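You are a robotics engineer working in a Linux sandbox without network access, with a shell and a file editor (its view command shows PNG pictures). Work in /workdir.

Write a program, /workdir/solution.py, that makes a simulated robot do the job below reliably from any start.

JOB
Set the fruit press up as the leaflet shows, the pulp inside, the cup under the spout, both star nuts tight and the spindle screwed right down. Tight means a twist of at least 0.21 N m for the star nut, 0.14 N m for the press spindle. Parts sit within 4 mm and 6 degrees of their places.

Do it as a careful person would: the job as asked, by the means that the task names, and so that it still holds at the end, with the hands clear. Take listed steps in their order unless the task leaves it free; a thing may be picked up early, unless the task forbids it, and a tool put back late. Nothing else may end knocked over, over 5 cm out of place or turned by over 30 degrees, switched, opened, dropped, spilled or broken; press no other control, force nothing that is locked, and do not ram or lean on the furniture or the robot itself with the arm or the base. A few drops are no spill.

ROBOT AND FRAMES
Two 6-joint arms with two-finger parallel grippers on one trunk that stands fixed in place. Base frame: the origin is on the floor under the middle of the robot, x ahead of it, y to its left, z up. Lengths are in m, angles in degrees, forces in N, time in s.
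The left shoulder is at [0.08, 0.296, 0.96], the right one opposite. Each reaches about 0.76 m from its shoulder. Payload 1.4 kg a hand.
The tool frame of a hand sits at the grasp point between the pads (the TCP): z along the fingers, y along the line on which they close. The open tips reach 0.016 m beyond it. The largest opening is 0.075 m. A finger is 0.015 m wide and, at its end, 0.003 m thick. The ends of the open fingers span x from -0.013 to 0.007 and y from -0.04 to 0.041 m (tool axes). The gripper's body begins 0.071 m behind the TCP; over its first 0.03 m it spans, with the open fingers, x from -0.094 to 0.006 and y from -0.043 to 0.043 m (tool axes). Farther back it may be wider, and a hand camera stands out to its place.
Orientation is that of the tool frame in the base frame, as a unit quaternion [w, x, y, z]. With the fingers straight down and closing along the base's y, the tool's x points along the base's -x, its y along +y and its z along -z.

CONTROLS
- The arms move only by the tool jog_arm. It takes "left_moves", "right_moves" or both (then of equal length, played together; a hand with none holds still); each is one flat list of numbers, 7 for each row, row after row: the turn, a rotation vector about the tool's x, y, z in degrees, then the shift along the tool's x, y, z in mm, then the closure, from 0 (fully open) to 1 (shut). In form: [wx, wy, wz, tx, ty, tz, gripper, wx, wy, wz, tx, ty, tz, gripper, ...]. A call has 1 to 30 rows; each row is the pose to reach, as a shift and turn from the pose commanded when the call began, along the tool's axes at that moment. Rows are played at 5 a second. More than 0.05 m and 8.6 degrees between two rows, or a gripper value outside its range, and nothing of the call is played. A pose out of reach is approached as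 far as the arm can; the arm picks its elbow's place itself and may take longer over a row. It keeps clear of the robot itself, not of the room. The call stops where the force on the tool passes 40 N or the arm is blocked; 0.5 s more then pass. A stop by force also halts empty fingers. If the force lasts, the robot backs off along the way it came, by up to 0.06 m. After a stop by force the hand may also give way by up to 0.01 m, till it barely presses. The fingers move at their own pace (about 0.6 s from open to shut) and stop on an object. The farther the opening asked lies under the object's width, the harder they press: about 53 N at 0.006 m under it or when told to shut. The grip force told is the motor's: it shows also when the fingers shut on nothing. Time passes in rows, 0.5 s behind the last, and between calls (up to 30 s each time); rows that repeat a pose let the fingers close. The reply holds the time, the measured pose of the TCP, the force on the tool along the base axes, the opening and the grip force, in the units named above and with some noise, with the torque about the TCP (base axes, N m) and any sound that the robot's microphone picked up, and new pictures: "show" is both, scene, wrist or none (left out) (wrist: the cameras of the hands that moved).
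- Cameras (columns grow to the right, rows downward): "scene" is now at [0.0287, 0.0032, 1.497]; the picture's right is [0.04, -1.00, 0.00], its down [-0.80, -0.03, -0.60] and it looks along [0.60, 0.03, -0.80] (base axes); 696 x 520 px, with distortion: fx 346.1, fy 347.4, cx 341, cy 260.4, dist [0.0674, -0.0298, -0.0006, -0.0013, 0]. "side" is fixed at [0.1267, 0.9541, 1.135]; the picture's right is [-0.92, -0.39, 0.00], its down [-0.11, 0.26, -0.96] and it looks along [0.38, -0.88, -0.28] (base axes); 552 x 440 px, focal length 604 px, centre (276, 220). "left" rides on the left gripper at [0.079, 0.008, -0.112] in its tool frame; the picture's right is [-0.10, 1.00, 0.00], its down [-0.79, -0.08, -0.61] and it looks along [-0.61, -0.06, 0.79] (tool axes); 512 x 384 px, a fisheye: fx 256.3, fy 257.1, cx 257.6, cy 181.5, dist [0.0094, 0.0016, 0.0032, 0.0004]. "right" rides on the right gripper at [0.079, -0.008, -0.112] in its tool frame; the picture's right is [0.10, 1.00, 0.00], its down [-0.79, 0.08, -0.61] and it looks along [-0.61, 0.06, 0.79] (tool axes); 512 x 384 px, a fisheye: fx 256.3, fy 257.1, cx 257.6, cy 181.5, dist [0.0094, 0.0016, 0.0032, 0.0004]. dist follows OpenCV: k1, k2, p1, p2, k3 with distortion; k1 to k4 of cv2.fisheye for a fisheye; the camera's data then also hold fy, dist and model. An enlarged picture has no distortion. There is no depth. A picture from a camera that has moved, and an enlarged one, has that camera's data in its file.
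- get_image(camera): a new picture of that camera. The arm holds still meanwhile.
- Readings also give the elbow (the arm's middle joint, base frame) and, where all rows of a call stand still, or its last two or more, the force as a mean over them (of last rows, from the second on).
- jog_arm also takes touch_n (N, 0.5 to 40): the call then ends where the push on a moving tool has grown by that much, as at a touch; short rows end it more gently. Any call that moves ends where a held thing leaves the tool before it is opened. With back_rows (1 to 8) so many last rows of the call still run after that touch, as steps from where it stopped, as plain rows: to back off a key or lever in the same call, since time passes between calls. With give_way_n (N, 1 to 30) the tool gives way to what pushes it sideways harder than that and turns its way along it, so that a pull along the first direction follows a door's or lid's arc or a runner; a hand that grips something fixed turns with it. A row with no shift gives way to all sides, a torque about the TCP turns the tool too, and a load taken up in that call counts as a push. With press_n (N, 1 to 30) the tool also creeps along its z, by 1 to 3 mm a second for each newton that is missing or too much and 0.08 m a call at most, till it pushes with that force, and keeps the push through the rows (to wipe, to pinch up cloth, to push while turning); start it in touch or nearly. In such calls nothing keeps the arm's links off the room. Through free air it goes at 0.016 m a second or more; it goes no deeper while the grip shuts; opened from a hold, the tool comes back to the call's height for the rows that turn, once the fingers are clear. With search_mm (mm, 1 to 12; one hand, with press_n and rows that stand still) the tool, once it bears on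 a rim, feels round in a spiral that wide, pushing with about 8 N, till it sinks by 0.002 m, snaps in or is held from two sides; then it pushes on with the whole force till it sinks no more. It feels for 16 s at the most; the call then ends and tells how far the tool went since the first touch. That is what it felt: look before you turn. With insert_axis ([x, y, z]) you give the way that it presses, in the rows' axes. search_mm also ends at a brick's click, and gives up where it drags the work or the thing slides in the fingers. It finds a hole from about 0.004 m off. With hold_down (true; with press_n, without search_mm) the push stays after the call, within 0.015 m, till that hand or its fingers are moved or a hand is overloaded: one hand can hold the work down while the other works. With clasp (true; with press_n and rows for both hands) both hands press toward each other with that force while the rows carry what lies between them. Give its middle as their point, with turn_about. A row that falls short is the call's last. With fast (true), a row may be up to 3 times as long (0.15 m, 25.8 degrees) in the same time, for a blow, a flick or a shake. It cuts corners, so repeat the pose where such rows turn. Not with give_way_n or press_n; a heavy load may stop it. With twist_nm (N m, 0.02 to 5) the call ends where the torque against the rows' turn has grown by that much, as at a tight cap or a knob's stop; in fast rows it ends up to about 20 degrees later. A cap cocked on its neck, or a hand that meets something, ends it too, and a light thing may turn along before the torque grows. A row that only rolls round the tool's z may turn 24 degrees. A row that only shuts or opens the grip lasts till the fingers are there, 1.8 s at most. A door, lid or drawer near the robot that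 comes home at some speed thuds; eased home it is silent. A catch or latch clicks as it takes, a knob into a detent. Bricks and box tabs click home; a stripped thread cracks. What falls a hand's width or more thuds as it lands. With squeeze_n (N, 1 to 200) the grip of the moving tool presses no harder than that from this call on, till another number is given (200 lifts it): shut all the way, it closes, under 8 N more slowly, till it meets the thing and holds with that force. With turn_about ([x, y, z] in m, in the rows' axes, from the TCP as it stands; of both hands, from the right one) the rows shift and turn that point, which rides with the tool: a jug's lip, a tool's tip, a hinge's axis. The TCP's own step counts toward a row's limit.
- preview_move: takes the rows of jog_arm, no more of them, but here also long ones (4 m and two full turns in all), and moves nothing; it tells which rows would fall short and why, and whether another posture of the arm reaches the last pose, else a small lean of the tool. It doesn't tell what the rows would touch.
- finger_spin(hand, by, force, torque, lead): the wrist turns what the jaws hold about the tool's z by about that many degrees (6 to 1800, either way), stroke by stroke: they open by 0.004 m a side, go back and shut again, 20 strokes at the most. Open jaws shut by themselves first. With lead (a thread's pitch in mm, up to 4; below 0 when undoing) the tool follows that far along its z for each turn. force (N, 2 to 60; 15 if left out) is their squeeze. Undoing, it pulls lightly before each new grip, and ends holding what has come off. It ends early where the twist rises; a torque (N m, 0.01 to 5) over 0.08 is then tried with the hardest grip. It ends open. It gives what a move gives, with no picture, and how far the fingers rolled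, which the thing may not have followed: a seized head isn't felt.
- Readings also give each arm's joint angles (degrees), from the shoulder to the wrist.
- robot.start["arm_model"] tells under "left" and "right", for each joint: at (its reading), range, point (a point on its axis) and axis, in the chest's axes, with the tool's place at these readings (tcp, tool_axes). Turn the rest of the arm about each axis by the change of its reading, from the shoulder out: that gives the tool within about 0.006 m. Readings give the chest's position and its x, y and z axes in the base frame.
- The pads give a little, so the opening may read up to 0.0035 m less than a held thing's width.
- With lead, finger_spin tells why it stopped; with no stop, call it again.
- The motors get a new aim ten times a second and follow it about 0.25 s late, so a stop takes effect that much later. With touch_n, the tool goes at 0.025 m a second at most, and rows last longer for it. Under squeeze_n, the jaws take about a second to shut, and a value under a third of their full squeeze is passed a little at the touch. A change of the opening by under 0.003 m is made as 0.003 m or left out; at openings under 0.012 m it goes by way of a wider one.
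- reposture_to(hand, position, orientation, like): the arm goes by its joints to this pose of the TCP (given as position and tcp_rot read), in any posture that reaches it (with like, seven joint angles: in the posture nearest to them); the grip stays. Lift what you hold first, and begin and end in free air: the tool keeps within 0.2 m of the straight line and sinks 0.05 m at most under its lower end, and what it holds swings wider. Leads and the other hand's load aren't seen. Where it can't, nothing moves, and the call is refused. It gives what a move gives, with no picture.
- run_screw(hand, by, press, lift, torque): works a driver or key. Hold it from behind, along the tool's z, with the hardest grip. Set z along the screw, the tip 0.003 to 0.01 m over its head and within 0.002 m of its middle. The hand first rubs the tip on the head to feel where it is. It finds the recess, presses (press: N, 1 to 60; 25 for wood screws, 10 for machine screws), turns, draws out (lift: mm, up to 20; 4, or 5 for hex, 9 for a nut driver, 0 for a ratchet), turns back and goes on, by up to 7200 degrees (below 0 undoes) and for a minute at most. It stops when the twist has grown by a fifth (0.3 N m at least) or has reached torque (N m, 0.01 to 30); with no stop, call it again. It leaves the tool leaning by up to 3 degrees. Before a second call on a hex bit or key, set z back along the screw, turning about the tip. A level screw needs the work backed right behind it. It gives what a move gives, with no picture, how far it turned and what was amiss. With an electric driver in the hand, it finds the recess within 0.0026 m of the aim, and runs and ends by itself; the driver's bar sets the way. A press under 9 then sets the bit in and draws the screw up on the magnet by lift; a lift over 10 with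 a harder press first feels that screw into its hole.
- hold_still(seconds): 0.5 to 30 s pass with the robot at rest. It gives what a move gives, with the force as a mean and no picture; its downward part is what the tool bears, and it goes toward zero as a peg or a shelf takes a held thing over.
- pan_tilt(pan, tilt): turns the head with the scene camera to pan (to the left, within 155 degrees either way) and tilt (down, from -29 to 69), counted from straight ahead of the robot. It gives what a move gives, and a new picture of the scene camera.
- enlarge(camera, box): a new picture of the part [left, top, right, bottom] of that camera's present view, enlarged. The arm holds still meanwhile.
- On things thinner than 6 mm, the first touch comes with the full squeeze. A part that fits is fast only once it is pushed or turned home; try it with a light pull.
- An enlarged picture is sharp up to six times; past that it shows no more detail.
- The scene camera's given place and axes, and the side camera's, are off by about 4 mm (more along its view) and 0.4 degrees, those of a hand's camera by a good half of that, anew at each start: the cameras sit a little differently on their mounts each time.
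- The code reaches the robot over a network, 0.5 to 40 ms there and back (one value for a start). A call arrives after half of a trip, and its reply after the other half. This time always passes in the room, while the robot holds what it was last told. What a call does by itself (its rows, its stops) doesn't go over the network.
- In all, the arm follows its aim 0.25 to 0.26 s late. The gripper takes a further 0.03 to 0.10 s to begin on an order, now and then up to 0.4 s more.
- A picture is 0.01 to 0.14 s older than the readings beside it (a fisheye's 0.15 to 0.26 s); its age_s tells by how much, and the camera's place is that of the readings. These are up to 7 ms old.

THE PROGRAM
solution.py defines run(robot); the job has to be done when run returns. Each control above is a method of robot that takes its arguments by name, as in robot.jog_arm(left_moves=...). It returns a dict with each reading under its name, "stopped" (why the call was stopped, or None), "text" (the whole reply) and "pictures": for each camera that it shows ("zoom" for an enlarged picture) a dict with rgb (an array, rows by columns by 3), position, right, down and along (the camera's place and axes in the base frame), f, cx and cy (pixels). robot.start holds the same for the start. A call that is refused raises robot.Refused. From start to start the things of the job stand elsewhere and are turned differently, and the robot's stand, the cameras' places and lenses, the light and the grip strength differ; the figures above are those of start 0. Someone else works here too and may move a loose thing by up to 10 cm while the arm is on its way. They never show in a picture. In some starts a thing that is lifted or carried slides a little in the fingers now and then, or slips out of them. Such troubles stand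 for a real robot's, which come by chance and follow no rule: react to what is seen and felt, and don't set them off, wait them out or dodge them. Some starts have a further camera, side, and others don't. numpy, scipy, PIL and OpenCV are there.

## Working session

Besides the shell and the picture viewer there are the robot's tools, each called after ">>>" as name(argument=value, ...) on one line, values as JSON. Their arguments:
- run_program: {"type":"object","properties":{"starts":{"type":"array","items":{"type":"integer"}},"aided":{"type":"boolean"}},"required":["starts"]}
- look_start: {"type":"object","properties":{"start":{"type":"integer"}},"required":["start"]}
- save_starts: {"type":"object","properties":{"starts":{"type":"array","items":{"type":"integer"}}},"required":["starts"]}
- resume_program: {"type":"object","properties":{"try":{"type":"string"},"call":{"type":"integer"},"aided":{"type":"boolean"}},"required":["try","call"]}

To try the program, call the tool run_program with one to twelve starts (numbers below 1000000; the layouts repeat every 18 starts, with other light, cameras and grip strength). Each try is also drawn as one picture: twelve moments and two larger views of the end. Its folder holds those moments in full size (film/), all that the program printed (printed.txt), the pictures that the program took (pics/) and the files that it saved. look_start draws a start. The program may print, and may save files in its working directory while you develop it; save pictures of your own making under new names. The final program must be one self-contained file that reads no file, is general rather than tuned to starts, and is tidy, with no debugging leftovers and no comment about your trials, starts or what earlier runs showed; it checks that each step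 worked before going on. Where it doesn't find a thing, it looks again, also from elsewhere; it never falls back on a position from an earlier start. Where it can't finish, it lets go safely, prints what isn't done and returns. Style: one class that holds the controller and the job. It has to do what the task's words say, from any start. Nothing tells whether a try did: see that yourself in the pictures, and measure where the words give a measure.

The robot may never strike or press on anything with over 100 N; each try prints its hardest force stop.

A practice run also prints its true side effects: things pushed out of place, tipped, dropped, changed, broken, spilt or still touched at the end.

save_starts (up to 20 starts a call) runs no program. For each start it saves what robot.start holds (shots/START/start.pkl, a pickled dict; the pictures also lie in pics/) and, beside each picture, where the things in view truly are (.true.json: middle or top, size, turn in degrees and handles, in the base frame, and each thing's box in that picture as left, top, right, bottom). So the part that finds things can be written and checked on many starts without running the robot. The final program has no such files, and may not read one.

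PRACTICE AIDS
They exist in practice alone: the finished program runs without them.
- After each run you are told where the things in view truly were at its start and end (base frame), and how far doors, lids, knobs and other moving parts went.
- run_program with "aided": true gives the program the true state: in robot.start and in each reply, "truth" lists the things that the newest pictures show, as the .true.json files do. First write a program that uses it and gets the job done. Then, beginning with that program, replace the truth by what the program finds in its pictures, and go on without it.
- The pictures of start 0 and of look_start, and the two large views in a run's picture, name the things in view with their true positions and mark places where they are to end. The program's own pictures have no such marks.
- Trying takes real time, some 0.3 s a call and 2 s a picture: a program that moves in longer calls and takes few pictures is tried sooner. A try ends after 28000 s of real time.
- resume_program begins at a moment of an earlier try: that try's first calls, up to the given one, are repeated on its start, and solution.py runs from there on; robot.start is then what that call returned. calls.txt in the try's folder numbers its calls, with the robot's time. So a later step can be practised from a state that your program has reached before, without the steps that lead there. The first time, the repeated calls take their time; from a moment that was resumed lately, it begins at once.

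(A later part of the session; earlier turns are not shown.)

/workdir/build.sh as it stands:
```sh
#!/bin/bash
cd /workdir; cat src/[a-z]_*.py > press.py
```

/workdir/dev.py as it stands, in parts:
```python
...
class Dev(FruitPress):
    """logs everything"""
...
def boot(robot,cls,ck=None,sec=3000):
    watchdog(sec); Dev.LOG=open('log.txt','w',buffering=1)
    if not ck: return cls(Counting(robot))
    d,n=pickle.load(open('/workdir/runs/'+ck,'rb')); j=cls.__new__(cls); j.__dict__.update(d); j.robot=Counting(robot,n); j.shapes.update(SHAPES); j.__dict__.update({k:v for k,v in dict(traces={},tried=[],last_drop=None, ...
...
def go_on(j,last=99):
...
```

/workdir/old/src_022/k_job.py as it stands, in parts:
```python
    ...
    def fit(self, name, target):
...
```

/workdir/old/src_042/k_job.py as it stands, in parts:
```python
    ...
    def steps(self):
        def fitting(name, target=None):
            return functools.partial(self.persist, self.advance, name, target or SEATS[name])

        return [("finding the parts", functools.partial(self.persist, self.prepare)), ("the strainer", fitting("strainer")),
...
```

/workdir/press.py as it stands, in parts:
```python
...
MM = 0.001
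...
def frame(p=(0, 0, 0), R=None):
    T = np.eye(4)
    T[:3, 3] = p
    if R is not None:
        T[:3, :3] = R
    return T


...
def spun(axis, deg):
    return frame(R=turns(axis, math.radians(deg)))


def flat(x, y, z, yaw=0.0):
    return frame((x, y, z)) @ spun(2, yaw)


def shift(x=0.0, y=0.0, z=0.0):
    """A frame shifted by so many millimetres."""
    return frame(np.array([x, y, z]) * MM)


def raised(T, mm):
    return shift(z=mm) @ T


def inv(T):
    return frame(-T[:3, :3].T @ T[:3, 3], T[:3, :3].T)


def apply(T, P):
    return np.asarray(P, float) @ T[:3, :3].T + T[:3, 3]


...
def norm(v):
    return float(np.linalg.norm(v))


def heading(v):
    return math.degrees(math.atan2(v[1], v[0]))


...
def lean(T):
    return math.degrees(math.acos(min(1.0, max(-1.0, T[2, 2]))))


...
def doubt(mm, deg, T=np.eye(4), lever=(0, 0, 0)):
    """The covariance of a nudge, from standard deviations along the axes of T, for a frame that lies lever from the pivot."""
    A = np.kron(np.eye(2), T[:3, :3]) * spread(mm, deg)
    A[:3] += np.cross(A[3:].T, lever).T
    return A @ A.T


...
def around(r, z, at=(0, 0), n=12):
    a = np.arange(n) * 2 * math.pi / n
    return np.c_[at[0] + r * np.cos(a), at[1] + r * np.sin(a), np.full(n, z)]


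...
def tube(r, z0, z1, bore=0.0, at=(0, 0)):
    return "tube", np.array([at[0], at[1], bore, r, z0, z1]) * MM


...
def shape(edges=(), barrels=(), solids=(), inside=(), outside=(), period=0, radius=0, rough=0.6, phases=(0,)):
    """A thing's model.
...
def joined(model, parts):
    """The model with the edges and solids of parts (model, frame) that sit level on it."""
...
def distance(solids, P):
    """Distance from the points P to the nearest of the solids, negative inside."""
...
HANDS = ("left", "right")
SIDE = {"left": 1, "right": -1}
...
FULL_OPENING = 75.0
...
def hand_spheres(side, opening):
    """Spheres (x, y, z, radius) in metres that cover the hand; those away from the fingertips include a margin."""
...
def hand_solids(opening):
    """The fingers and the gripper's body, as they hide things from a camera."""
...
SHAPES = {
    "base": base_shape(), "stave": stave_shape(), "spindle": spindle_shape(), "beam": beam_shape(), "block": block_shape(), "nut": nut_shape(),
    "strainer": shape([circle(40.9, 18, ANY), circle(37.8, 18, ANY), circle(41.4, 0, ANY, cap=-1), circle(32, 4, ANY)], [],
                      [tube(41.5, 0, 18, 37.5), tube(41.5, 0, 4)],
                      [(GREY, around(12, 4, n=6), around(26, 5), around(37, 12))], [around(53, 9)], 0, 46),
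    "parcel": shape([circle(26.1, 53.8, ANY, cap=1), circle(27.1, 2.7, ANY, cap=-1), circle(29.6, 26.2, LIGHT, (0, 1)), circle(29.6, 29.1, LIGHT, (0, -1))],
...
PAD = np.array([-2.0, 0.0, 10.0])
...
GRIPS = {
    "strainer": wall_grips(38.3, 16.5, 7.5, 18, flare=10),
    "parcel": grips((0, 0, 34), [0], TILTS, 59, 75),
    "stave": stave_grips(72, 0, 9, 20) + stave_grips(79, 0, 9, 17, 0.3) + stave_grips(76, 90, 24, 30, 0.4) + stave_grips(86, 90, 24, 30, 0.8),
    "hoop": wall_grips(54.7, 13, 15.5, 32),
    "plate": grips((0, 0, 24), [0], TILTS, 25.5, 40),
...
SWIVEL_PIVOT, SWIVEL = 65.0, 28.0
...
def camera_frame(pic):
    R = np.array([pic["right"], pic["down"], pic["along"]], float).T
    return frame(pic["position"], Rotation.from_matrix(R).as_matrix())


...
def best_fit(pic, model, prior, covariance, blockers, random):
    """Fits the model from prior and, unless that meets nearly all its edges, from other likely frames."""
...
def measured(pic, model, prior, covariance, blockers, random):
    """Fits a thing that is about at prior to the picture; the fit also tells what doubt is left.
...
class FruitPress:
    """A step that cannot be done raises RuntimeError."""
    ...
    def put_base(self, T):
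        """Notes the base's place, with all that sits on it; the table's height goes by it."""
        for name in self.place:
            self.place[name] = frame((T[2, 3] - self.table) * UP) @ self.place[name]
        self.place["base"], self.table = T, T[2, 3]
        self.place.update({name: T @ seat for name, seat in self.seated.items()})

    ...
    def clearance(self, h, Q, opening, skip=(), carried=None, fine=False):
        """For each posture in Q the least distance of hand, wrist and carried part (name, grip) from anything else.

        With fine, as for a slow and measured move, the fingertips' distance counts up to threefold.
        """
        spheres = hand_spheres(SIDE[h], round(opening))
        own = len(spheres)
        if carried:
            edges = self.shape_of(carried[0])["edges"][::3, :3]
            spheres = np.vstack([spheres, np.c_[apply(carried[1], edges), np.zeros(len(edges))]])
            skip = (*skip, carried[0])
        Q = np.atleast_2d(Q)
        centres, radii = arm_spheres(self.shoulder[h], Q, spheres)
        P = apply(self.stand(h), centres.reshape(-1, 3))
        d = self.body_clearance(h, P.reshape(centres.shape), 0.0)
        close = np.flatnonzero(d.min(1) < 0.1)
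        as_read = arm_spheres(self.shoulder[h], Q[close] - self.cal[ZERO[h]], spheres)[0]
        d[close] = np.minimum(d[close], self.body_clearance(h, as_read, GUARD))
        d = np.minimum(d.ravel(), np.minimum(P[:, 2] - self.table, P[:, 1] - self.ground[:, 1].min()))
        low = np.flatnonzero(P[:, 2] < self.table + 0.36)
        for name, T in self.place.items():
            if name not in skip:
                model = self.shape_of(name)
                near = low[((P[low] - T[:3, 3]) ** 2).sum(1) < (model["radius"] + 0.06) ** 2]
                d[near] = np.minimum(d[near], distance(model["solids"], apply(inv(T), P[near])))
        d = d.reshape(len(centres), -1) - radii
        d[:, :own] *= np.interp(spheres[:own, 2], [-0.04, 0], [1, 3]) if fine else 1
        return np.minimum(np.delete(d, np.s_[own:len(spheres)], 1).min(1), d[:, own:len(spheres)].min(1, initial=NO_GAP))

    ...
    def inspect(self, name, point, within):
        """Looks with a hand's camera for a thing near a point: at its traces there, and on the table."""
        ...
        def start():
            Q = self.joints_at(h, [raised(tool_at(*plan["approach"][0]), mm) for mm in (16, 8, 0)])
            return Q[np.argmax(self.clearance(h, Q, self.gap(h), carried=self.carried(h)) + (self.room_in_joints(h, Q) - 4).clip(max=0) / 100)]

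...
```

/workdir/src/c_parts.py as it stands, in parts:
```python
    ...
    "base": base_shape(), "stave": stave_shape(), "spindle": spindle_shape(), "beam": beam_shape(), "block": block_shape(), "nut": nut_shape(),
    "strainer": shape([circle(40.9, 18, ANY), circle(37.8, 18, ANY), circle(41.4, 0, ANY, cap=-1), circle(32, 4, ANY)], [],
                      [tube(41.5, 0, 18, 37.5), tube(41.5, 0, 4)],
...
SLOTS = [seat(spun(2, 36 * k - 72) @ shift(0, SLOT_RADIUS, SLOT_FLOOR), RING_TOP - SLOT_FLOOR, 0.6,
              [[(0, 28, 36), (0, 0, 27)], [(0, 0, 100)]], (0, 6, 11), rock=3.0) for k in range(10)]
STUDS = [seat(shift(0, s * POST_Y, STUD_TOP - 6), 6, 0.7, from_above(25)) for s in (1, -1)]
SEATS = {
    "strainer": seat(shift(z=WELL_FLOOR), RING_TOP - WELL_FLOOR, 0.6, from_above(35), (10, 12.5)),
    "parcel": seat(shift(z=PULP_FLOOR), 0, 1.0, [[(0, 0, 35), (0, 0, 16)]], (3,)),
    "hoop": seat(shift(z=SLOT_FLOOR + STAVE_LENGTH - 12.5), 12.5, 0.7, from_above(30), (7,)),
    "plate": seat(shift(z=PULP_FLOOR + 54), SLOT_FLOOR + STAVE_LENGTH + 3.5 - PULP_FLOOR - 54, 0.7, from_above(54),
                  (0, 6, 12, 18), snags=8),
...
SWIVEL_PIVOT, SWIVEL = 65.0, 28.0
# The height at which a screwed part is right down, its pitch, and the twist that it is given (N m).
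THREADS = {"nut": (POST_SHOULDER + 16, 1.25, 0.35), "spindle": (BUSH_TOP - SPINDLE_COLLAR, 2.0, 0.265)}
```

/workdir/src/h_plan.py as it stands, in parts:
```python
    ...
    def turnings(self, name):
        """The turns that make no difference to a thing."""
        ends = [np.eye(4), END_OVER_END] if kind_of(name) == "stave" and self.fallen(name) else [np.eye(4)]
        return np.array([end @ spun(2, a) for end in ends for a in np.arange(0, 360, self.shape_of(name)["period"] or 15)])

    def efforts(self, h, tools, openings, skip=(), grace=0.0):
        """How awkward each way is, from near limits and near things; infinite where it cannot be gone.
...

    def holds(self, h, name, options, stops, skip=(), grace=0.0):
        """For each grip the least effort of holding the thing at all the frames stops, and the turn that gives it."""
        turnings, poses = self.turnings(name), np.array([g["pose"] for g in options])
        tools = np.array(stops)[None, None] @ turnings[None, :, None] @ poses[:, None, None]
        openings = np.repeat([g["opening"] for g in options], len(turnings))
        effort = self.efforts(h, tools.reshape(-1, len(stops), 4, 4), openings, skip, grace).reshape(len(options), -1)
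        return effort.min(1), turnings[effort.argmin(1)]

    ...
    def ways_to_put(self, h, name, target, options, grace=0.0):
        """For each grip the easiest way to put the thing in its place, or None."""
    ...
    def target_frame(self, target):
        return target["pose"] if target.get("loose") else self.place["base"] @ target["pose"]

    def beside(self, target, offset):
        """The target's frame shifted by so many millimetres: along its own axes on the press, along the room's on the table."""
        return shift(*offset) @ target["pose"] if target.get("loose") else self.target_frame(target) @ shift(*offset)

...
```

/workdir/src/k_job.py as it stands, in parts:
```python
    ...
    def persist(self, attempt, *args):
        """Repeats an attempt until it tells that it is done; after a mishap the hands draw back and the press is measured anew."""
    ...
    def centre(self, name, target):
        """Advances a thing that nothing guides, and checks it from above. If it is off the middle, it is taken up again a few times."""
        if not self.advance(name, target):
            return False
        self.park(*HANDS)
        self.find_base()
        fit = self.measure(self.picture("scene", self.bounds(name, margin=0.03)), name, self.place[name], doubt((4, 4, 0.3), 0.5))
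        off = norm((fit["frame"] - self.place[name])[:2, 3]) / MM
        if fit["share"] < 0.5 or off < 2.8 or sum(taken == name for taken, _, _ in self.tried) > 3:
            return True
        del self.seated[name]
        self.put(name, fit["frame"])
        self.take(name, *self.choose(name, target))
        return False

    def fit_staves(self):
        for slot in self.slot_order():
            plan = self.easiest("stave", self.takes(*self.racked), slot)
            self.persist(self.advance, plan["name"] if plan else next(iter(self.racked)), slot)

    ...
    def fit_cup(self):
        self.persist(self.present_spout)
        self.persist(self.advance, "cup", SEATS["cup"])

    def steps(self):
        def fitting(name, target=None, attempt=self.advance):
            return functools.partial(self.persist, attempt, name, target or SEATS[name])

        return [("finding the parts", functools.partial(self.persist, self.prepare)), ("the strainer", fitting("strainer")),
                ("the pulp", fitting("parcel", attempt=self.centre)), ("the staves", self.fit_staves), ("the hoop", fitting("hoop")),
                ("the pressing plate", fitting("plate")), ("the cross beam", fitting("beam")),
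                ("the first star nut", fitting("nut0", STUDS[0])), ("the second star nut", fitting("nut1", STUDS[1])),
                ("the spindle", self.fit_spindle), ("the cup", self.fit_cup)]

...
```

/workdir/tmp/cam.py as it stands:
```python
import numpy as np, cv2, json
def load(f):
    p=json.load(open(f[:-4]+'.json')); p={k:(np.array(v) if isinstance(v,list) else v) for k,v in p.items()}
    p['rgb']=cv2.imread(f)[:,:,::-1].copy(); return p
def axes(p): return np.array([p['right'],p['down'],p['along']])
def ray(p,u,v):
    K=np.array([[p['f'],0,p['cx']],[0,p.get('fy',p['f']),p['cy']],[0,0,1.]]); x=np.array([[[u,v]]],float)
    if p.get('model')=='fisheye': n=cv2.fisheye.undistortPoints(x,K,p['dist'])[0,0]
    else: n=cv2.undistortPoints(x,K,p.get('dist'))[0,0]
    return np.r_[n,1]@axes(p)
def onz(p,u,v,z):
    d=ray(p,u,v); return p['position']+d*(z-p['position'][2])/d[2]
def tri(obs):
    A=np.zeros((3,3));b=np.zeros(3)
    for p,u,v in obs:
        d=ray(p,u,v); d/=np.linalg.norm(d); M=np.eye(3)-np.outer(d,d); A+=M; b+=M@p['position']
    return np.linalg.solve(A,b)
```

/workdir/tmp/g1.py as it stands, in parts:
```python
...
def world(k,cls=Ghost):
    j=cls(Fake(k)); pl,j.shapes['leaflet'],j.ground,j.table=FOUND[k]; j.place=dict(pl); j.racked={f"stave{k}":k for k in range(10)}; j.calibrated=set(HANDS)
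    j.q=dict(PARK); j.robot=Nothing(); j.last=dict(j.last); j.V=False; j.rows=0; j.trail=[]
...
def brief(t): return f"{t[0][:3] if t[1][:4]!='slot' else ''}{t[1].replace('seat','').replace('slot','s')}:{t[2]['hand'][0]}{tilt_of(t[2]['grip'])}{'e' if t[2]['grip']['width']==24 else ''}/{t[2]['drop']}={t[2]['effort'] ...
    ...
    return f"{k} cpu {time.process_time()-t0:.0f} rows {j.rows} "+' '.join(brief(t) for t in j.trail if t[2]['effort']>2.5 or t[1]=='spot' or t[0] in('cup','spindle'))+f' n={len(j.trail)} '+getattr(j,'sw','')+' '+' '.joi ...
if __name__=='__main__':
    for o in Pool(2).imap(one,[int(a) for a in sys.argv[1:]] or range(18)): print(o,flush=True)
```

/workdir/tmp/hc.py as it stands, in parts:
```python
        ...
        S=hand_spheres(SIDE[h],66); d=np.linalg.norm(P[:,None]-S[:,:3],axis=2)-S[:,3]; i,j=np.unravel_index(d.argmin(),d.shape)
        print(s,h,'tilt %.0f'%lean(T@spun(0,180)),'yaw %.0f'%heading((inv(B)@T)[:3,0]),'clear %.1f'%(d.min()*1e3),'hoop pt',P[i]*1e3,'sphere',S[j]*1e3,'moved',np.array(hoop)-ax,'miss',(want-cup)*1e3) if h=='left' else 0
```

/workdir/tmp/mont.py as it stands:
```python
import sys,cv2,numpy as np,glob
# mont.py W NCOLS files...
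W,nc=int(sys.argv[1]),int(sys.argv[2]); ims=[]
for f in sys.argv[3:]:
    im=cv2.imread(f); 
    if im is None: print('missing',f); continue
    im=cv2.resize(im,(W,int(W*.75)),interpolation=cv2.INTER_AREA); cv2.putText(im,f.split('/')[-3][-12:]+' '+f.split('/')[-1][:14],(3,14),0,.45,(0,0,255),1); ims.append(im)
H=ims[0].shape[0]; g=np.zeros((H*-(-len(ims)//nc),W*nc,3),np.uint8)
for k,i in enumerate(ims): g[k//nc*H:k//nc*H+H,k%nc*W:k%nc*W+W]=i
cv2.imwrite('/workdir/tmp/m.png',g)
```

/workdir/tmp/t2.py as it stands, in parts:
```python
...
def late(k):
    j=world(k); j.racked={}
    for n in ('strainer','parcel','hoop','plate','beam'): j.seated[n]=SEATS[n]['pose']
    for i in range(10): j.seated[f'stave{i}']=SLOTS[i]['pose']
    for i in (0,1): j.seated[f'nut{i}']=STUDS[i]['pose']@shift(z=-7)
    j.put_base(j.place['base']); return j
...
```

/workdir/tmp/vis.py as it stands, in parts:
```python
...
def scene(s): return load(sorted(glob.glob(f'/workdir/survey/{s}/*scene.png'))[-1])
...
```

```bash
cd /workdir; cat > tmp/e8.py <<'E'
def sub(f,a,b):
    s=open(f).read(); assert s.count(a)==1,(f,a,s.count(a)); open(f,'w').write(s.replace(a,b))
sub('src/h_plan.py','''    def holds(self, h, name, options, stops, skip=(), grace=0.0):''','''    def crowding(self, h, tools):
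        """What speaks against each way because the hand's body, there or on rising, comes near the hoop, which a touch would shift."""
        spheres = hand_spheres(SIDE[h], round(FULL_OPENING))
        body = spheres[spheres[:, 2] < -0.04]
        T = inv(self.place["hoop"]) @ tools
        P = body[:, :3] @ T[..., :3, :3].swapaxes(-1, -2) + T[..., None, :3, 3]
        room = distance([tube(62.5, -30, 16)], P.reshape(-1, 3)).reshape(P.shape[:-1]) - body[:, 3]
        return (HOOP_BERTH - room.min((1, 2)) / MM).clip(0) / 15

    def holds(self, h, name, options, stops, skip=(), grace=0.0):''')
sub('src/h_plan.py','''        tools = np.array(stops)[None, None] @ turnings[None, :, None] @ poses[:, None, None]
        openings = np.repeat([g["opening"] for g in options], len(turnings))
        effort = self.efforts(h, tools.reshape(-1, len(stops), 4, 4), openings, skip, grace).reshape(len(options), -1)
''','''        tools = (np.array(stops)[None, None] @ turnings[None, :, None] @ poses[:, None, None]).reshape(-1, len(stops), 4, 4)
        effort = self.efforts(h, tools, np.repeat([g["opening"] for g in options], len(turnings)), skip, grace)
        if name == "cup" and "hoop" in self.place and np.isfinite(effort).any():
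            effort[np.isfinite(effort)] += self.crowding(h, tools[np.isfinite(effort)])
        effort = effort.reshape(len(options), -1)
''')
sub('src/c_parts.py','''# The height at which a screwed part''','''# The room that the hand leaves the hoop where it can, and by how much the pulp's middle lies farther ahead than it looks.
HOOP_BERTH, PULP_BEYOND = 25.0, 1.4
# The height at which a screwed part''')
sub('src/k_job.py','''        if fit["share"] < 0.5 or off < 2.8 or''','''        if fit["share"] < 0.5 or off < 2.3 or''')
sub('src/k_job.py','''    def fit_staves(self):''','''    def fit_pulp(self):
        short = inv(self.place["base"]) @ shift(x=-PULP_BEYOND) @ self.target_frame(SEATS["parcel"])
        self.persist(self.centre, "parcel", dict(SEATS["parcel"], pose=short))

    def fit_staves(self):''')
sub('src/k_job.py','''        def fitting(name, target=None, attempt=self.advance):
            return functools.partial(self.persist, attempt, name, target or SEATS[name])
''','''        def fitting(name, target=None):
            return functools.partial(self.persist, self.advance, name, target or SEATS[name])
''')
sub('src/k_job.py','''("the pulp", fitting("parcel", attempt=self.centre))''','''("the pulp", self.fit_pulp)''')
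E
python tmp/e8.py && ./build.sh && grep -n "EASY" src/*.py | head -3
cat > tmp/g7.py <<'E'
from g1 import *
def one(a):
    k,berth=a; press.HOOP_BERTH=berth
    j=world(k); out=[]
    for n in ('strainer','parcel','hoop','plate','beam','spindle'): j.seated[n]=SEATS[n]['pose']
    j.seated['spindle']=shift(z=THREADS['spindle'][0]); j.racked={}
    for i,s in enumerate(SLOTS): j.seated[f'stave{i}']=s['pose']
    for i,s in enumerate(STUDS): j.seated[f'nut{i}']=raised(s['pose'],-7)
    j.put_base(j.place['base']); y0=heading(j.place['base'][:3,0]); j.find_base=lambda:None; j._w=14; t0=time.process_time()
    try: j.fit_cup()
    except Exception as e: return f'{k} {berth} FAIL {e}'
    p=j.trail[-1][2]; T=np.array([[j.beside(SEATS['cup'],o)@p['put']@p['grip']['pose'] for o in ((0,0,0),(27,0,0))]]); press.HOOP_BERTH=100
    room=100-15*j.crowding(p['hand'],T)[0]
    return f"{k} berth {berth} "+' '.join(brief(t) for t in j.trail)+f" w {p['grip']['width']} yaw {heading((inv(j.place['base'])@T[0,0])[:3,0]):.0f} room {room:.1f} base {y0:.0f} turned {(heading(j.place['base'][:3,0])-y0+180)%360-180:.0f} cpu {time.process_time()-t0:.0f}"
if __name__=='__main__':
    for o in Pool(2).imap(one,[(k,b) for k in ([int(a) for a in sys.argv[1:]] or range(18)) for b in (-100,25)]): print(o,flush=True)
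E
cd tmp; timeout 280 python g7.py
```

```text
src/f_core.py:16:EASY = 5.0
src/h_plan.py:126:            if best[0] < EASY + count / 5:
0 berth -100 cup:r42/0=3.0 w 3 yaw -105 room -8.4 base 0 turned -28 cpu 2
0 berth 25 cup:r42/0=5.2 w 3 yaw -105 room -8.4 base 0 turned -28 cpu 3
1 berth -100 cup:r36/0=1.9 w 3 yaw 105 room -8.3 base 89 turned 0 cpu 3
1 berth 25 cup:r36/0=4.1 w 3 yaw 105 room -8.3 base 89 turned 0 cpu 3
2 berth -100 cup:r24/0=0.6 w 52 yaw 150 room 24.9 base 180 turned 0 cpu 2
2 berth 25 cup:r24/0=0.6 w 52 yaw 150 room 24.9 base 180 turned 0 cpu 2
3 berth -100 cup:r24/0=0.7 w 52 yaw 150 room 24.9 base -179 turned 0 cpu 2
3 berth 25 cup:r24/0=0.7 w 52 yaw 150 room 24.9 base -179 turned 0 cpu 2
4 berth -100 cup:r18/0=1.3 w 3 yaw 90 room -4.9 base 178 turned 0 cpu 2
4 berth 25 cup:r18/0=3.3 w 3 yaw 90 room -4.9 base 178 turned 0 cpu 2
5 berth -100 cup:r24/0=0.7 w 52 yaw 135 room 25.9 base 179 turned 0 cpu 3
5 berth 25 cup:r24/0=0.7 w 52 yaw 135 room 25.9 base 179 turned 0 cpu 3
6 berth -100 cup:r48/0=1.2 w 52 yaw 45 room 5.5 base -178 turned 0 cpu 2
6 berth 25 cup:r54/0=2.0 w 52 yaw 45 room 16.6 base -178 turned 0 cpu 2
7 berth -100 cup:r48/0=0.8 w 52 yaw -15 room 32.0 base -179 turned 0 cpu 2
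7 berth 25 cup:r48/0=0.8 w 52 yaw -15 room 32.0 base -179 turned 0 cpu 2
8 berth -100 cup:r42/0=0.9 w 52 yaw 30 room 9.3 base -179 turned 0 cpu 3
8 berth 25 cup:r54/0=1.4 w 52 yaw 30 room 31.6 base -179 turned 0 cpu 3
9 berth -100 cup:r24/0=0.7 w 52 yaw 165 room 24.7 base 179 turned 0 cpu 3
9 berth 25 cup:r24/0=0.7 w 52 yaw 165 room 24.7 base 179 turned 0 cpu 3
10 berth -100 cup:r24/0=0.6 w 52 yaw 150 room 24.9 base 172 turned 0 cpu 3
10 berth 25 cup:r24/0=0.6 w 52 yaw 150 room 24.9 base 172 turned 0 cpu 3
11 berth -100 cup:r48/0=1.4 w 52 yaw -45 room 5.5 base -179 turned 0 cpu 2
11 berth 25 cup:r54/0=2.2 w 52 yaw -45 room 16.6 base -179 turned 0 cpu 2
12 berth -100 cup:r18/0=0.7 w 52 yaw 150 room 19.9 base -178 turned 0 cpu 3
12 berth 25 cup:r24/0=0.7 w 52 yaw 150 room 24.9 base -178 turned 0 cpu 3
13 berth -100 cup:r18/0=1.3 w 3 yaw 75 room -8.3 base 176 turned 0 cpu 2
13 berth 25 cup:r6/0=3.2 w 3 yaw 135 room 0.4 base 176 turned 0 cpu 2
14 berth -100 cup:r24/0=0.7 w 52 yaw 135 room 25.9 base -180 turned 0 cpu 2
14 berth 25 cup:r24/0=0.7 w 52 yaw 135 room 25.9 base -180 turned 0 cpu 2
15 berth -100 cup:r48/0=0.9 w 52 yaw 15 room 32.0 base 174 turned 0 cpu 1
15 berth 25 cup:r48/0=0.9 w 52 yaw 15 room 32.0 base 174 turned 0 cpu 1
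16 berth -100 cup:r42/0=0.6 w 52 yaw -0 room 23.7 base -179 turned 0 cpu 2
16 berth 25 cup:r24/0=0.7 w 52 yaw 135 room 25.9 base -179 turned 0 cpu 2
17 berth -100 cup:r54/0=1.0 w 52 yaw 45 room 16.6 base 176 turned 0 cpu 3
17 berth 25 cup:r54/0=1.6 w 52 yaw 45 room 16.6 base 176 turned 0 cpu 3
```

```bash
cd /workdir; sed -i "s/ if h=='left' else 0/ if h=='right' else 0/" tmp/hc.py; python tmp/hc.py 79 80 83 87 89; cat > tmp/hd.py <<'E'
import os; os.environ['OPENBLAS_NUM_THREADS']='1'
import sys,json,glob,pickle; sys.path.insert(0,'/workdir'); sys.path.insert(0,'/workdir/tmp')
from press import *
from cam import load
import io,contextlib
with contextlib.redirect_stdout(io.StringIO()): from v48 import D
np.set_printoptions(precision=1,suppress=True)
R=np.random.default_rng(0); s=int(sys.argv[1])
b,st,strainer,pulp,hoop,plate,beam=D[s]; a=np.radians(b[2]+90); ax=(np.array(b[:2])+29.7*np.array([np.cos(a),np.sin(a)])+np.mean(st,0))/2
tr=json.load(open(glob.glob(f'/workdir/shots/{s%18}/pics/*scene.true.json')[0])); tr=tr['things'] if isinstance(tr,dict) else tr
z=[t for t in tr if t['name']=='press base'][0]['centre'][2]-.0985; B0=flat(*ax/1e3,z,b[2]-90)
M=joined(SHAPES['base'],[(SHAPES['beam'],SEATS['beam']['pose'])])
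for n in sys.argv[2:]:
    p=load(f'/workdir/runs/048_start{s}/pics/{n}_zoom.png'); p['frame']=camera_frame(p); p['camera']='x'
    def bl(B): return [(SHAPES['stave']['solids'],B@x['pose'],-.0005) for x in SLOTS]
    f=max((best_fit(p,M,B0,doubt(5,2.5,p['frame'],lever=B0[:3,3]-p['frame'][:3,3]),[(SHAPES['hoop']['solids'],B0@SEATS['hoop']['pose'],-.0005)]+bl(B0),R) for _ in range(4)),key=lambda f:f['share']); B=f['frame']; H=B@SEATS['hoop']['pose']
    g=measured(p,SHAPES['hoop'],H,doubt((4,4,.3),.5),[(M['solids'],B,-.0005)]+bl(B),R)
    print(s,n,'base %.2f'%f['share'],'hoop %.2f'%g['share'],'seen',(g['frame']-H)[:2,3]*1e3,'end',np.array(hoop)-ax,flush=True)
E
(timeout 100 python tmp/hd.py 89 1070 1087 1161 1233 1284 & timeout 100 python tmp/hd.py 83 936 953 1025 1078; wait)
```

```text
79 right tilt 44 yaw -14 clear 21.5 hoop pt [-104.1   20.9  -50.4] sphere [-83.  16. -81.  16.] moved [-0.9  0.8] miss [-8.3 15.9 12.3]
80 right tilt 52 yaw 33 clear 15.5 hoop pt [-90.7 -53.3 -44. ] sphere [-77.8 -53.  -66.   10. ] moved [0.3 0.4] miss [-3.4  4.2  6.5]
83 right tilt 45 yaw -46 clear 0.1 hoop pt [-87.5  54.7 -63.7] sphere [-77.8  53.  -66.   10. ] moved [2.7 0.9] miss [ 2.2 -2.3  3.4]
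87 right tilt 45 yaw 19 clear 23.5 hoop pt [-104.2  -35.1  -46. ] sphere [-77.8 -40.  -66.   10. ] moved [-0.7 -0.7] miss [-2.7  4.8 11.1]
89 right tilt 53 yaw 39 clear 17.5 hoop pt [-88.3 -54.3 -40.6] sphere [-77.8 -53.  -66.   10. ] moved [3.8 1.1] miss [  8.1 -13.4 -19.9]
89 1070 base 0.51 hoop 0.00 seen [0. 0.] end [3.8 1.1]
83 936 base 0.54 hoop 0.81 seen [0.1 0.1] end [2.7 0.9]
89 1087 base 0.40 hoop 0.76 seen [-0.6  2.8] end [3.8 1.1]
83 953 base 0.54 hoop 0.68 seen [0.1 0. ] end [2.7 0.9]
89 1161 base 0.41 hoop 0.58 seen [3.9 3.6] end [3.8 1.1]
83 1025 base 0.44 hoop 0.70 seen [-0.1  0. ] end [2.7 0.9]
89 1233 base 0.28 hoop 0.49 seen [5.8 9.1] end [3.8 1.1]
83 1078 base 0.57 hoop 0.50 seen [0.4 1.1] end [2.7 0.9]
89 1284 base 0.28 hoop 0.54 seen [-6. -7.] end [3.8 1.1]
```

```bash
cd /workdir; python tmp/mont.py 500 3 runs/048_start89/pics/{1066,1070,1078,1087,1104,1233,1284}_zoom.png runs/048_start89/pics/1033_zoom.png runs/048_start80/pics/$(ls runs/048_start80/pics | grep png | sort -n | tail -3 | head -1)
```

```text
missing runs/048_start89/pics/1033_zoom.png[ WARN:0@0.066] global loadsave.cpp:275 findDecoder imread_('runs/048_start89/pics/1033_zoom.png'): can't open/read file: check file path/integrity
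```

View /workdir/tmp/m.png

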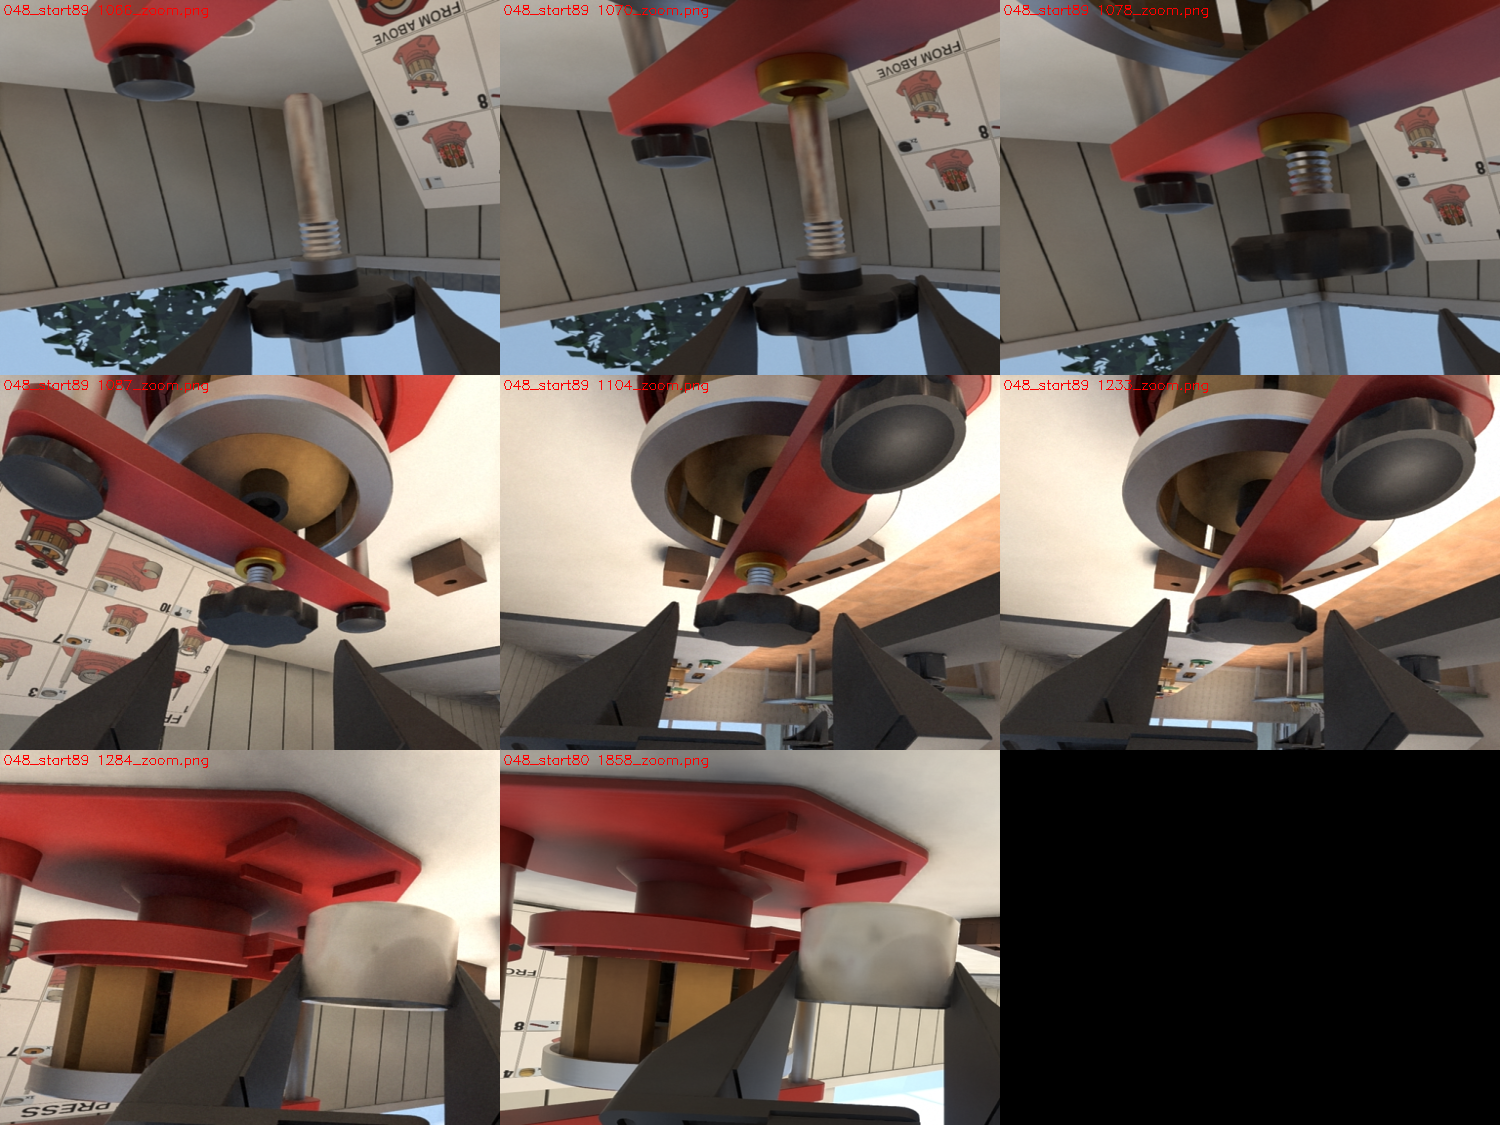

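```bash
cd /workdir; cat > tmp/he.py <<'E'
import os; os.environ['OPENBLAS_NUM_THREADS']='1'
import sys,json,glob,pickle; sys.path.insert(0,'/workdir'); sys.path.insert(0,'/workdir/tmp')
from press import *
from cam import load
import io,contextlib
from scipy.spatial.transform import Rotation as Ro
with contextlib.redirect_stdout(io.StringIO()): from v48 import D
np.set_printoptions(precision=1,suppress=True)
R=np.random.default_rng(0); st0=pickle.load(open('/workdir/shots/0/start.pkl','rb'))
h='right'; q=st0['pictures'][h]; w,x,y,zq=st0[h+'_tcp_rot']; M=inv(frame(st0[h+'_position'],Ro.from_quat([x,y,zq,w]).as_matrix()))@camera_frame(q)
for s in map(int,sys.argv[1:]):
    b,st,strainer,pulp,hoop,plate,beam=D[s]; a=np.radians(b[2]+90); ax=(np.array(b[:2])+29.7*np.array([np.cos(a),np.sin(a)])+np.mean(st,0))/2
    tr=json.load(open(glob.glob(f'/workdir/shots/{s%18}/pics/*scene.true.json')[0])); tr=tr['things'] if isinstance(tr,dict) else tr
    z=[t for t in tr if t['name']=='press base'][0]['centre'][2]-.0985; B0=flat(*ax/1e3,z,b[2]-90)
    fs=sorted(glob.glob(f'/workdir/runs/048_start{s}/pics/*_zoom.png'),key=lambda f:int(os.path.basename(f).split('_')[0]))
    T=camera_frame(load(fs[-2]))@inv(M); miss=apply(B0,np.array([127.5,0,4.6+11.3+28])*MM)-apply(T,PAD*MM); B1=frame(-miss)@B0
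    for f in fs[-2:]:
        p=load(f); p['frame']=camera_frame(p); p['camera']='x'; T=p['frame']@inv(M)
        g=max((best_fit(p,SHAPES['base'],B1,doubt(5,3,lever=B1[:3,3]-T[:3,3]),[(hand_solids(52),T,0)],R) for _ in range(6)),key=lambda f:f['share']); B=g['frame']
        T=inv(B)@T; pad=apply(T,PAD*MM)*1e3; out=f"{s} {os.path.basename(f)} share {g['share']:.2f} tilt {lean(T@spun(0,180)):.0f} yaw {heading(T[:3,0]):.0f} roll {np.degrees(np.arcsin(T[2,1])):.0f} pad {pad}"
        if f==fs[-2]: T=shift(-28.5,0,-11.3)@T
        P=apply(inv(T)@SEATS['hoop']['pose'],np.vstack([around(.0625,zz,n=144) for zz in (0,.008,.016)]))
        S=hand_spheres(SIDE[h],66); d=np.linalg.norm(P[:,None]-S[:,:3],axis=2)-S[:,3]; i,j=np.unravel_index(d.argmin(),d.shape)
        print(out,'clear %.1f'%(d.min()*1e3),'hoop pt',P[i]*1e3,'moved',np.array(hoop)-ax,flush=True)
E
(timeout 150 python tmp/he.py 89 80 79 & timeout 150 python tmp/he.py 83 87 ; wait)
```

```text
89 1288_zoom.png share 0.51 tilt 47 yaw 45 roll -0 pad [126.1  -1.5  41.3] clear 2.5 hoop pt [-86.1 -54.7 -56.8] moved [3.8 1.1]
83 1081_zoom.png share 0.49 tilt 48 yaw -46 roll 1 pad [125.6  -0.7  45.5] clear 4.8 hoop pt [-89.5  56.5 -57.7] moved [2.7 0.9]
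89 1300_zoom.png share 0.44 tilt 47 yaw 47 roll -0 pad [102.   -3.1  62.6] clear 9.7 hoop pt [-67.8 -58.8 -40.5] moved [3.8 1.1]
83 1089_zoom.png share 0.46 tilt 48 yaw -44 roll -0 pad [100.5  -0.2  64.9] clear 13.9 hoop pt [-69.2  57.1 -36. ] moved [2.7 0.9]
80 1861_zoom.png share 0.52 tilt 53 yaw 45 roll -0 pad [129.8   3.2  43.6] clear 18.8 hoop pt [-93.7 -58.7 -42.7] moved [0.3 0.4]
87 1593_zoom.png share 0.38 tilt 47 yaw 15 roll 0 pad [130.9  -0.6  36.5] clear 31.5 hoop pt [-103.6  -34.9  -33.9] moved [-0.7 -0.7]
80 1870_zoom.png share 0.53 tilt 55 yaw 45 roll 0 pad [108.2   7.1  59.4] clear 31.4 hoop pt [-83.8 -60.4 -23.8] moved [0.3 0.4]
87 1605_zoom.png share 0.33 tilt 47 yaw 15 roll 1 pad [101.4  -1.   58.8] clear 33.8 hoop pt [-89.6 -34.8 -24.1] moved [-0.7 -0.7]
79 1750_zoom.png share 0.42 tilt 48 yaw -16 roll 0 pad [128.3   5.1  44.9] clear 28.2 hoop pt [-100.7   37.1  -35.5] moved [-0.9  0.8]
79 1758_zoom.png share 0.36 tilt 48 yaw -15 roll -0 pad [100.2   1.6  64.8] clear 35.6 hoop pt [-84.8  35.8 -19. ] moved [-0.9  0.8]
```

```bash
cd /workdir; cat > tmp/e9.py <<'E'
def sub(f,a,b):
    s=open(f).read(); assert s.count(a)==1,(f,a,s.count(a)); open(f,'w').write(s.replace(a,b))
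sub('src/h_plan.py','def crowding(self, h, tools):','def crowding(self, h, tools, opening):')
sub('src/h_plan.py','hand_spheres(SIDE[h], round(FULL_OPENING))\n        body','hand_spheres(SIDE[h], round(opening))\n        body')
sub('src/h_plan.py','''        effort = self.efforts(h, tools, np.repeat([g["opening"] for g in options], len(turnings)), skip, grace)
        if name == "cup" and "hoop" in self.place and np.isfinite(effort).any():
            effort[np.isfinite(effort)] += self.crowding(h, tools[np.isfinite(effort)])
''','''        openings = np.repeat([g["opening"] for g in options], len(turnings))
        effort = self.efforts(h, tools, openings, skip, grace)
        for opening in set(openings[effort < np.inf]) if name == "cup" and "hoop" in self.place else ():
            ways = (effort < np.inf) & (openings == opening)
            effort[ways] += self.crowding(h, tools[ways], opening)
''')
sub('tmp/g7.py',"j.crowding(p['hand'],T)","j.crowding(p['hand'],T,p['grip']['opening'])")
E
python tmp/e9.py && ./build.sh; cat > tmp/g8.py <<'E'
from g1 import *
for ang in (0,8,12,15,17,20,24,28):
    j=world(0)
    for n in ('strainer','parcel','hoop','plate','beam','spindle'): j.seated[n]=SEATS[n]['pose']
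    j.seated['spindle']=shift(z=THREADS['spindle'][0]); j.racked={}
    for i,s in enumerate(SLOTS): j.seated[f'stave{i}']=s['pose']
    for i,s in enumerate(STUDS): j.seated[f'nut{i}']=raised(s['pose'],-7)
    j.put_base(j.place['base']@shift(y=SWIVEL_PIVOT)@spun(2,-ang)@shift(y=-SWIVEL_PIVOT)); o=[]
    for b in (-100,25):
        press.HOOP_BERTH=b
        o.append(min([w['effort'] for h in HANDS for w in j.ways_to_put(h,'cup',SEATS['cup'],GRIPS['cup']) if w],default=np.inf))
    print(ang,o,flush=True)
E
cd tmp; timeout 280 python g7.py; python g8.py
```

```text
0 berth -100 cup:r42/0=3.0 w 3 yaw -105 room 11.1 base 0 turned -28 cpu 2
0 berth 25 cup:r42/0=3.9 w 3 yaw -105 room 11.1 base 0 turned -28 cpu 2
1 berth -100 cup:r36/0=1.9 w 3 yaw 105 room 11.1 base 89 turned 0 cpu 3
1 berth 25 cup:r36/0=2.8 w 3 yaw 105 room 11.1 base 89 turned 0 cpu 3
2 berth -100 cup:r24/0=0.6 w 52 yaw 150 room 24.9 base 180 turned 0 cpu 2
2 berth 25 cup:r24/0=0.6 w 52 yaw 150 room 24.9 base 180 turned 0 cpu 2
3 berth -100 cup:r24/0=0.7 w 52 yaw 150 room 24.9 base -179 turned 0 cpu 2
3 berth 25 cup:r24/0=0.7 w 52 yaw 150 room 24.9 base -179 turned 0 cpu 2
4 berth -100 cup:r18/0=1.3 w 3 yaw 90 room 14.6 base 178 turned 0 cpu 2
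4 berth 25 cup:r18/0=2.0 w 3 yaw 90 room 14.6 base 178 turned 0 cpu 2
5 berth -100 cup:r24/0=0.7 w 52 yaw 135 room 25.9 base 179 turned 0 cpu 3
5 berth 25 cup:r24/0=0.7 w 52 yaw 135 room 25.9 base 179 turned 0 cpu 3
6 berth -100 cup:r48/0=1.2 w 52 yaw 45 room 6.4 base -178 turned 0 cpu 2
6 berth 25 cup:r54/0=1.9 w 52 yaw 45 room 17.3 base -178 turned 0 cpu 2
7 berth -100 cup:r48/0=0.8 w 52 yaw -15 room 31.3 base -179 turned 0 cpu 2
7 berth 25 cup:r48/0=0.8 w 52 yaw -15 room 31.3 base -179 turned 0 cpu 2
8 berth -100 cup:r42/0=0.9 w 52 yaw 30 room 9.1 base -179 turned 0 cpu 2
8 berth 25 cup:r54/0=1.4 w 52 yaw 30 room 31.5 base -179 turned 0 cpu 2
9 berth -100 cup:r24/0=0.7 w 52 yaw 165 room 24.7 base 179 turned 0 cpu 3
9 berth 25 cup:r24/0=0.7 w 52 yaw 165 room 24.7 base 179 turned 0 cpu 3
10 berth -100 cup:r24/0=0.6 w 52 yaw 150 room 24.9 base 172 turned 0 cpu 3
10 berth 25 cup:r24/0=0.6 w 52 yaw 150 room 24.9 base 172 turned 0 cpu 3
11 berth -100 cup:r48/0=1.4 w 52 yaw -45 room 6.4 base -179 turned 0 cpu 2
11 berth 25 cup:r54/0=2.2 w 52 yaw -45 room 17.3 base -179 turned 0 cpu 2
12 berth -100 cup:r18/0=0.7 w 52 yaw 150 room 19.9 base -178 turned 0 cpu 3
12 berth 25 cup:r24/0=0.7 w 52 yaw 150 room 24.9 base -178 turned 0 cpu 3
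13 berth -100 cup:r18/0=1.3 w 3 yaw 75 room 11.3 base 176 turned 0 cpu 2
13 berth 25 cup:r6/0=1.9 w 3 yaw 105 room 19.0 base 176 turned 0 cpu 2
14 berth -100 cup:r24/0=0.7 w 52 yaw 135 room 25.9 base -180 turned 0 cpu 2
14 berth 25 cup:r24/0=0.7 w 52 yaw 135 room 25.9 base -180 turned 0 cpu 2
15 berth -100 cup:r48/0=0.9 w 52 yaw 15 room 31.3 base 174 turned 0 cpu 1
15 berth 25 cup:r48/0=0.9 w 52 yaw 15 room 31.3 base 174 turned 0 cpu 1
16 berth -100 cup:r42/0=0.6 w 52 yaw -0 room 23.7 base -179 turned 0 cpu 2
16 berth 25 cup:r24/0=0.7 w 52 yaw 135 room 25.9 base -179 turned 0 cpu 2
17 berth -100 cup:r54/0=1.0 w 52 yaw 45 room 17.3 base 176 turned 0 cpu 3
17 berth 25 cup:r54/0=1.5 w 52 yaw 45 room 17.3 base 176 turned 0 cpu 3
0 [inf, inf]
8 [inf, inf]
12 [inf, inf]
15 [np.float64(2.528950225663837), np.float64(3.330885241417342)]
17 [np.float64(0.7935945755887033), np.float64(1.5955295913422165)]
20 [np.float64(0.6583140145536165), np.float64(1.4602490303071223)]
24 [np.float64(0.5837776527337468), np.float64(0.9761849600319125)]
28 [np.float64(0.4981454414077834), np.float64(0.7759075459472418)]
```

```bash
cd /workdir
cat > solution.py <<'E'
import sys; sys.path.insert(0,'/workdir')
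from dev import *
import inspect,textwrap
src=textwrap.dedent(inspect.getsource(FruitPress.centre)).replace("off < 2.3","off < (2.3 if sum(t[0]==name for t in self.tried)>1 else 0)")
ns={}; exec(src,press.__dict__,ns); Dev.centre=ns['centre']
def run(robot): go_on(boot(robot,Dev,None,1200),last=2)
E
python -c "import solution; print(solution.Dev.centre)"
```

```text
<function centre at 0x7f9d18f6cb80>
```

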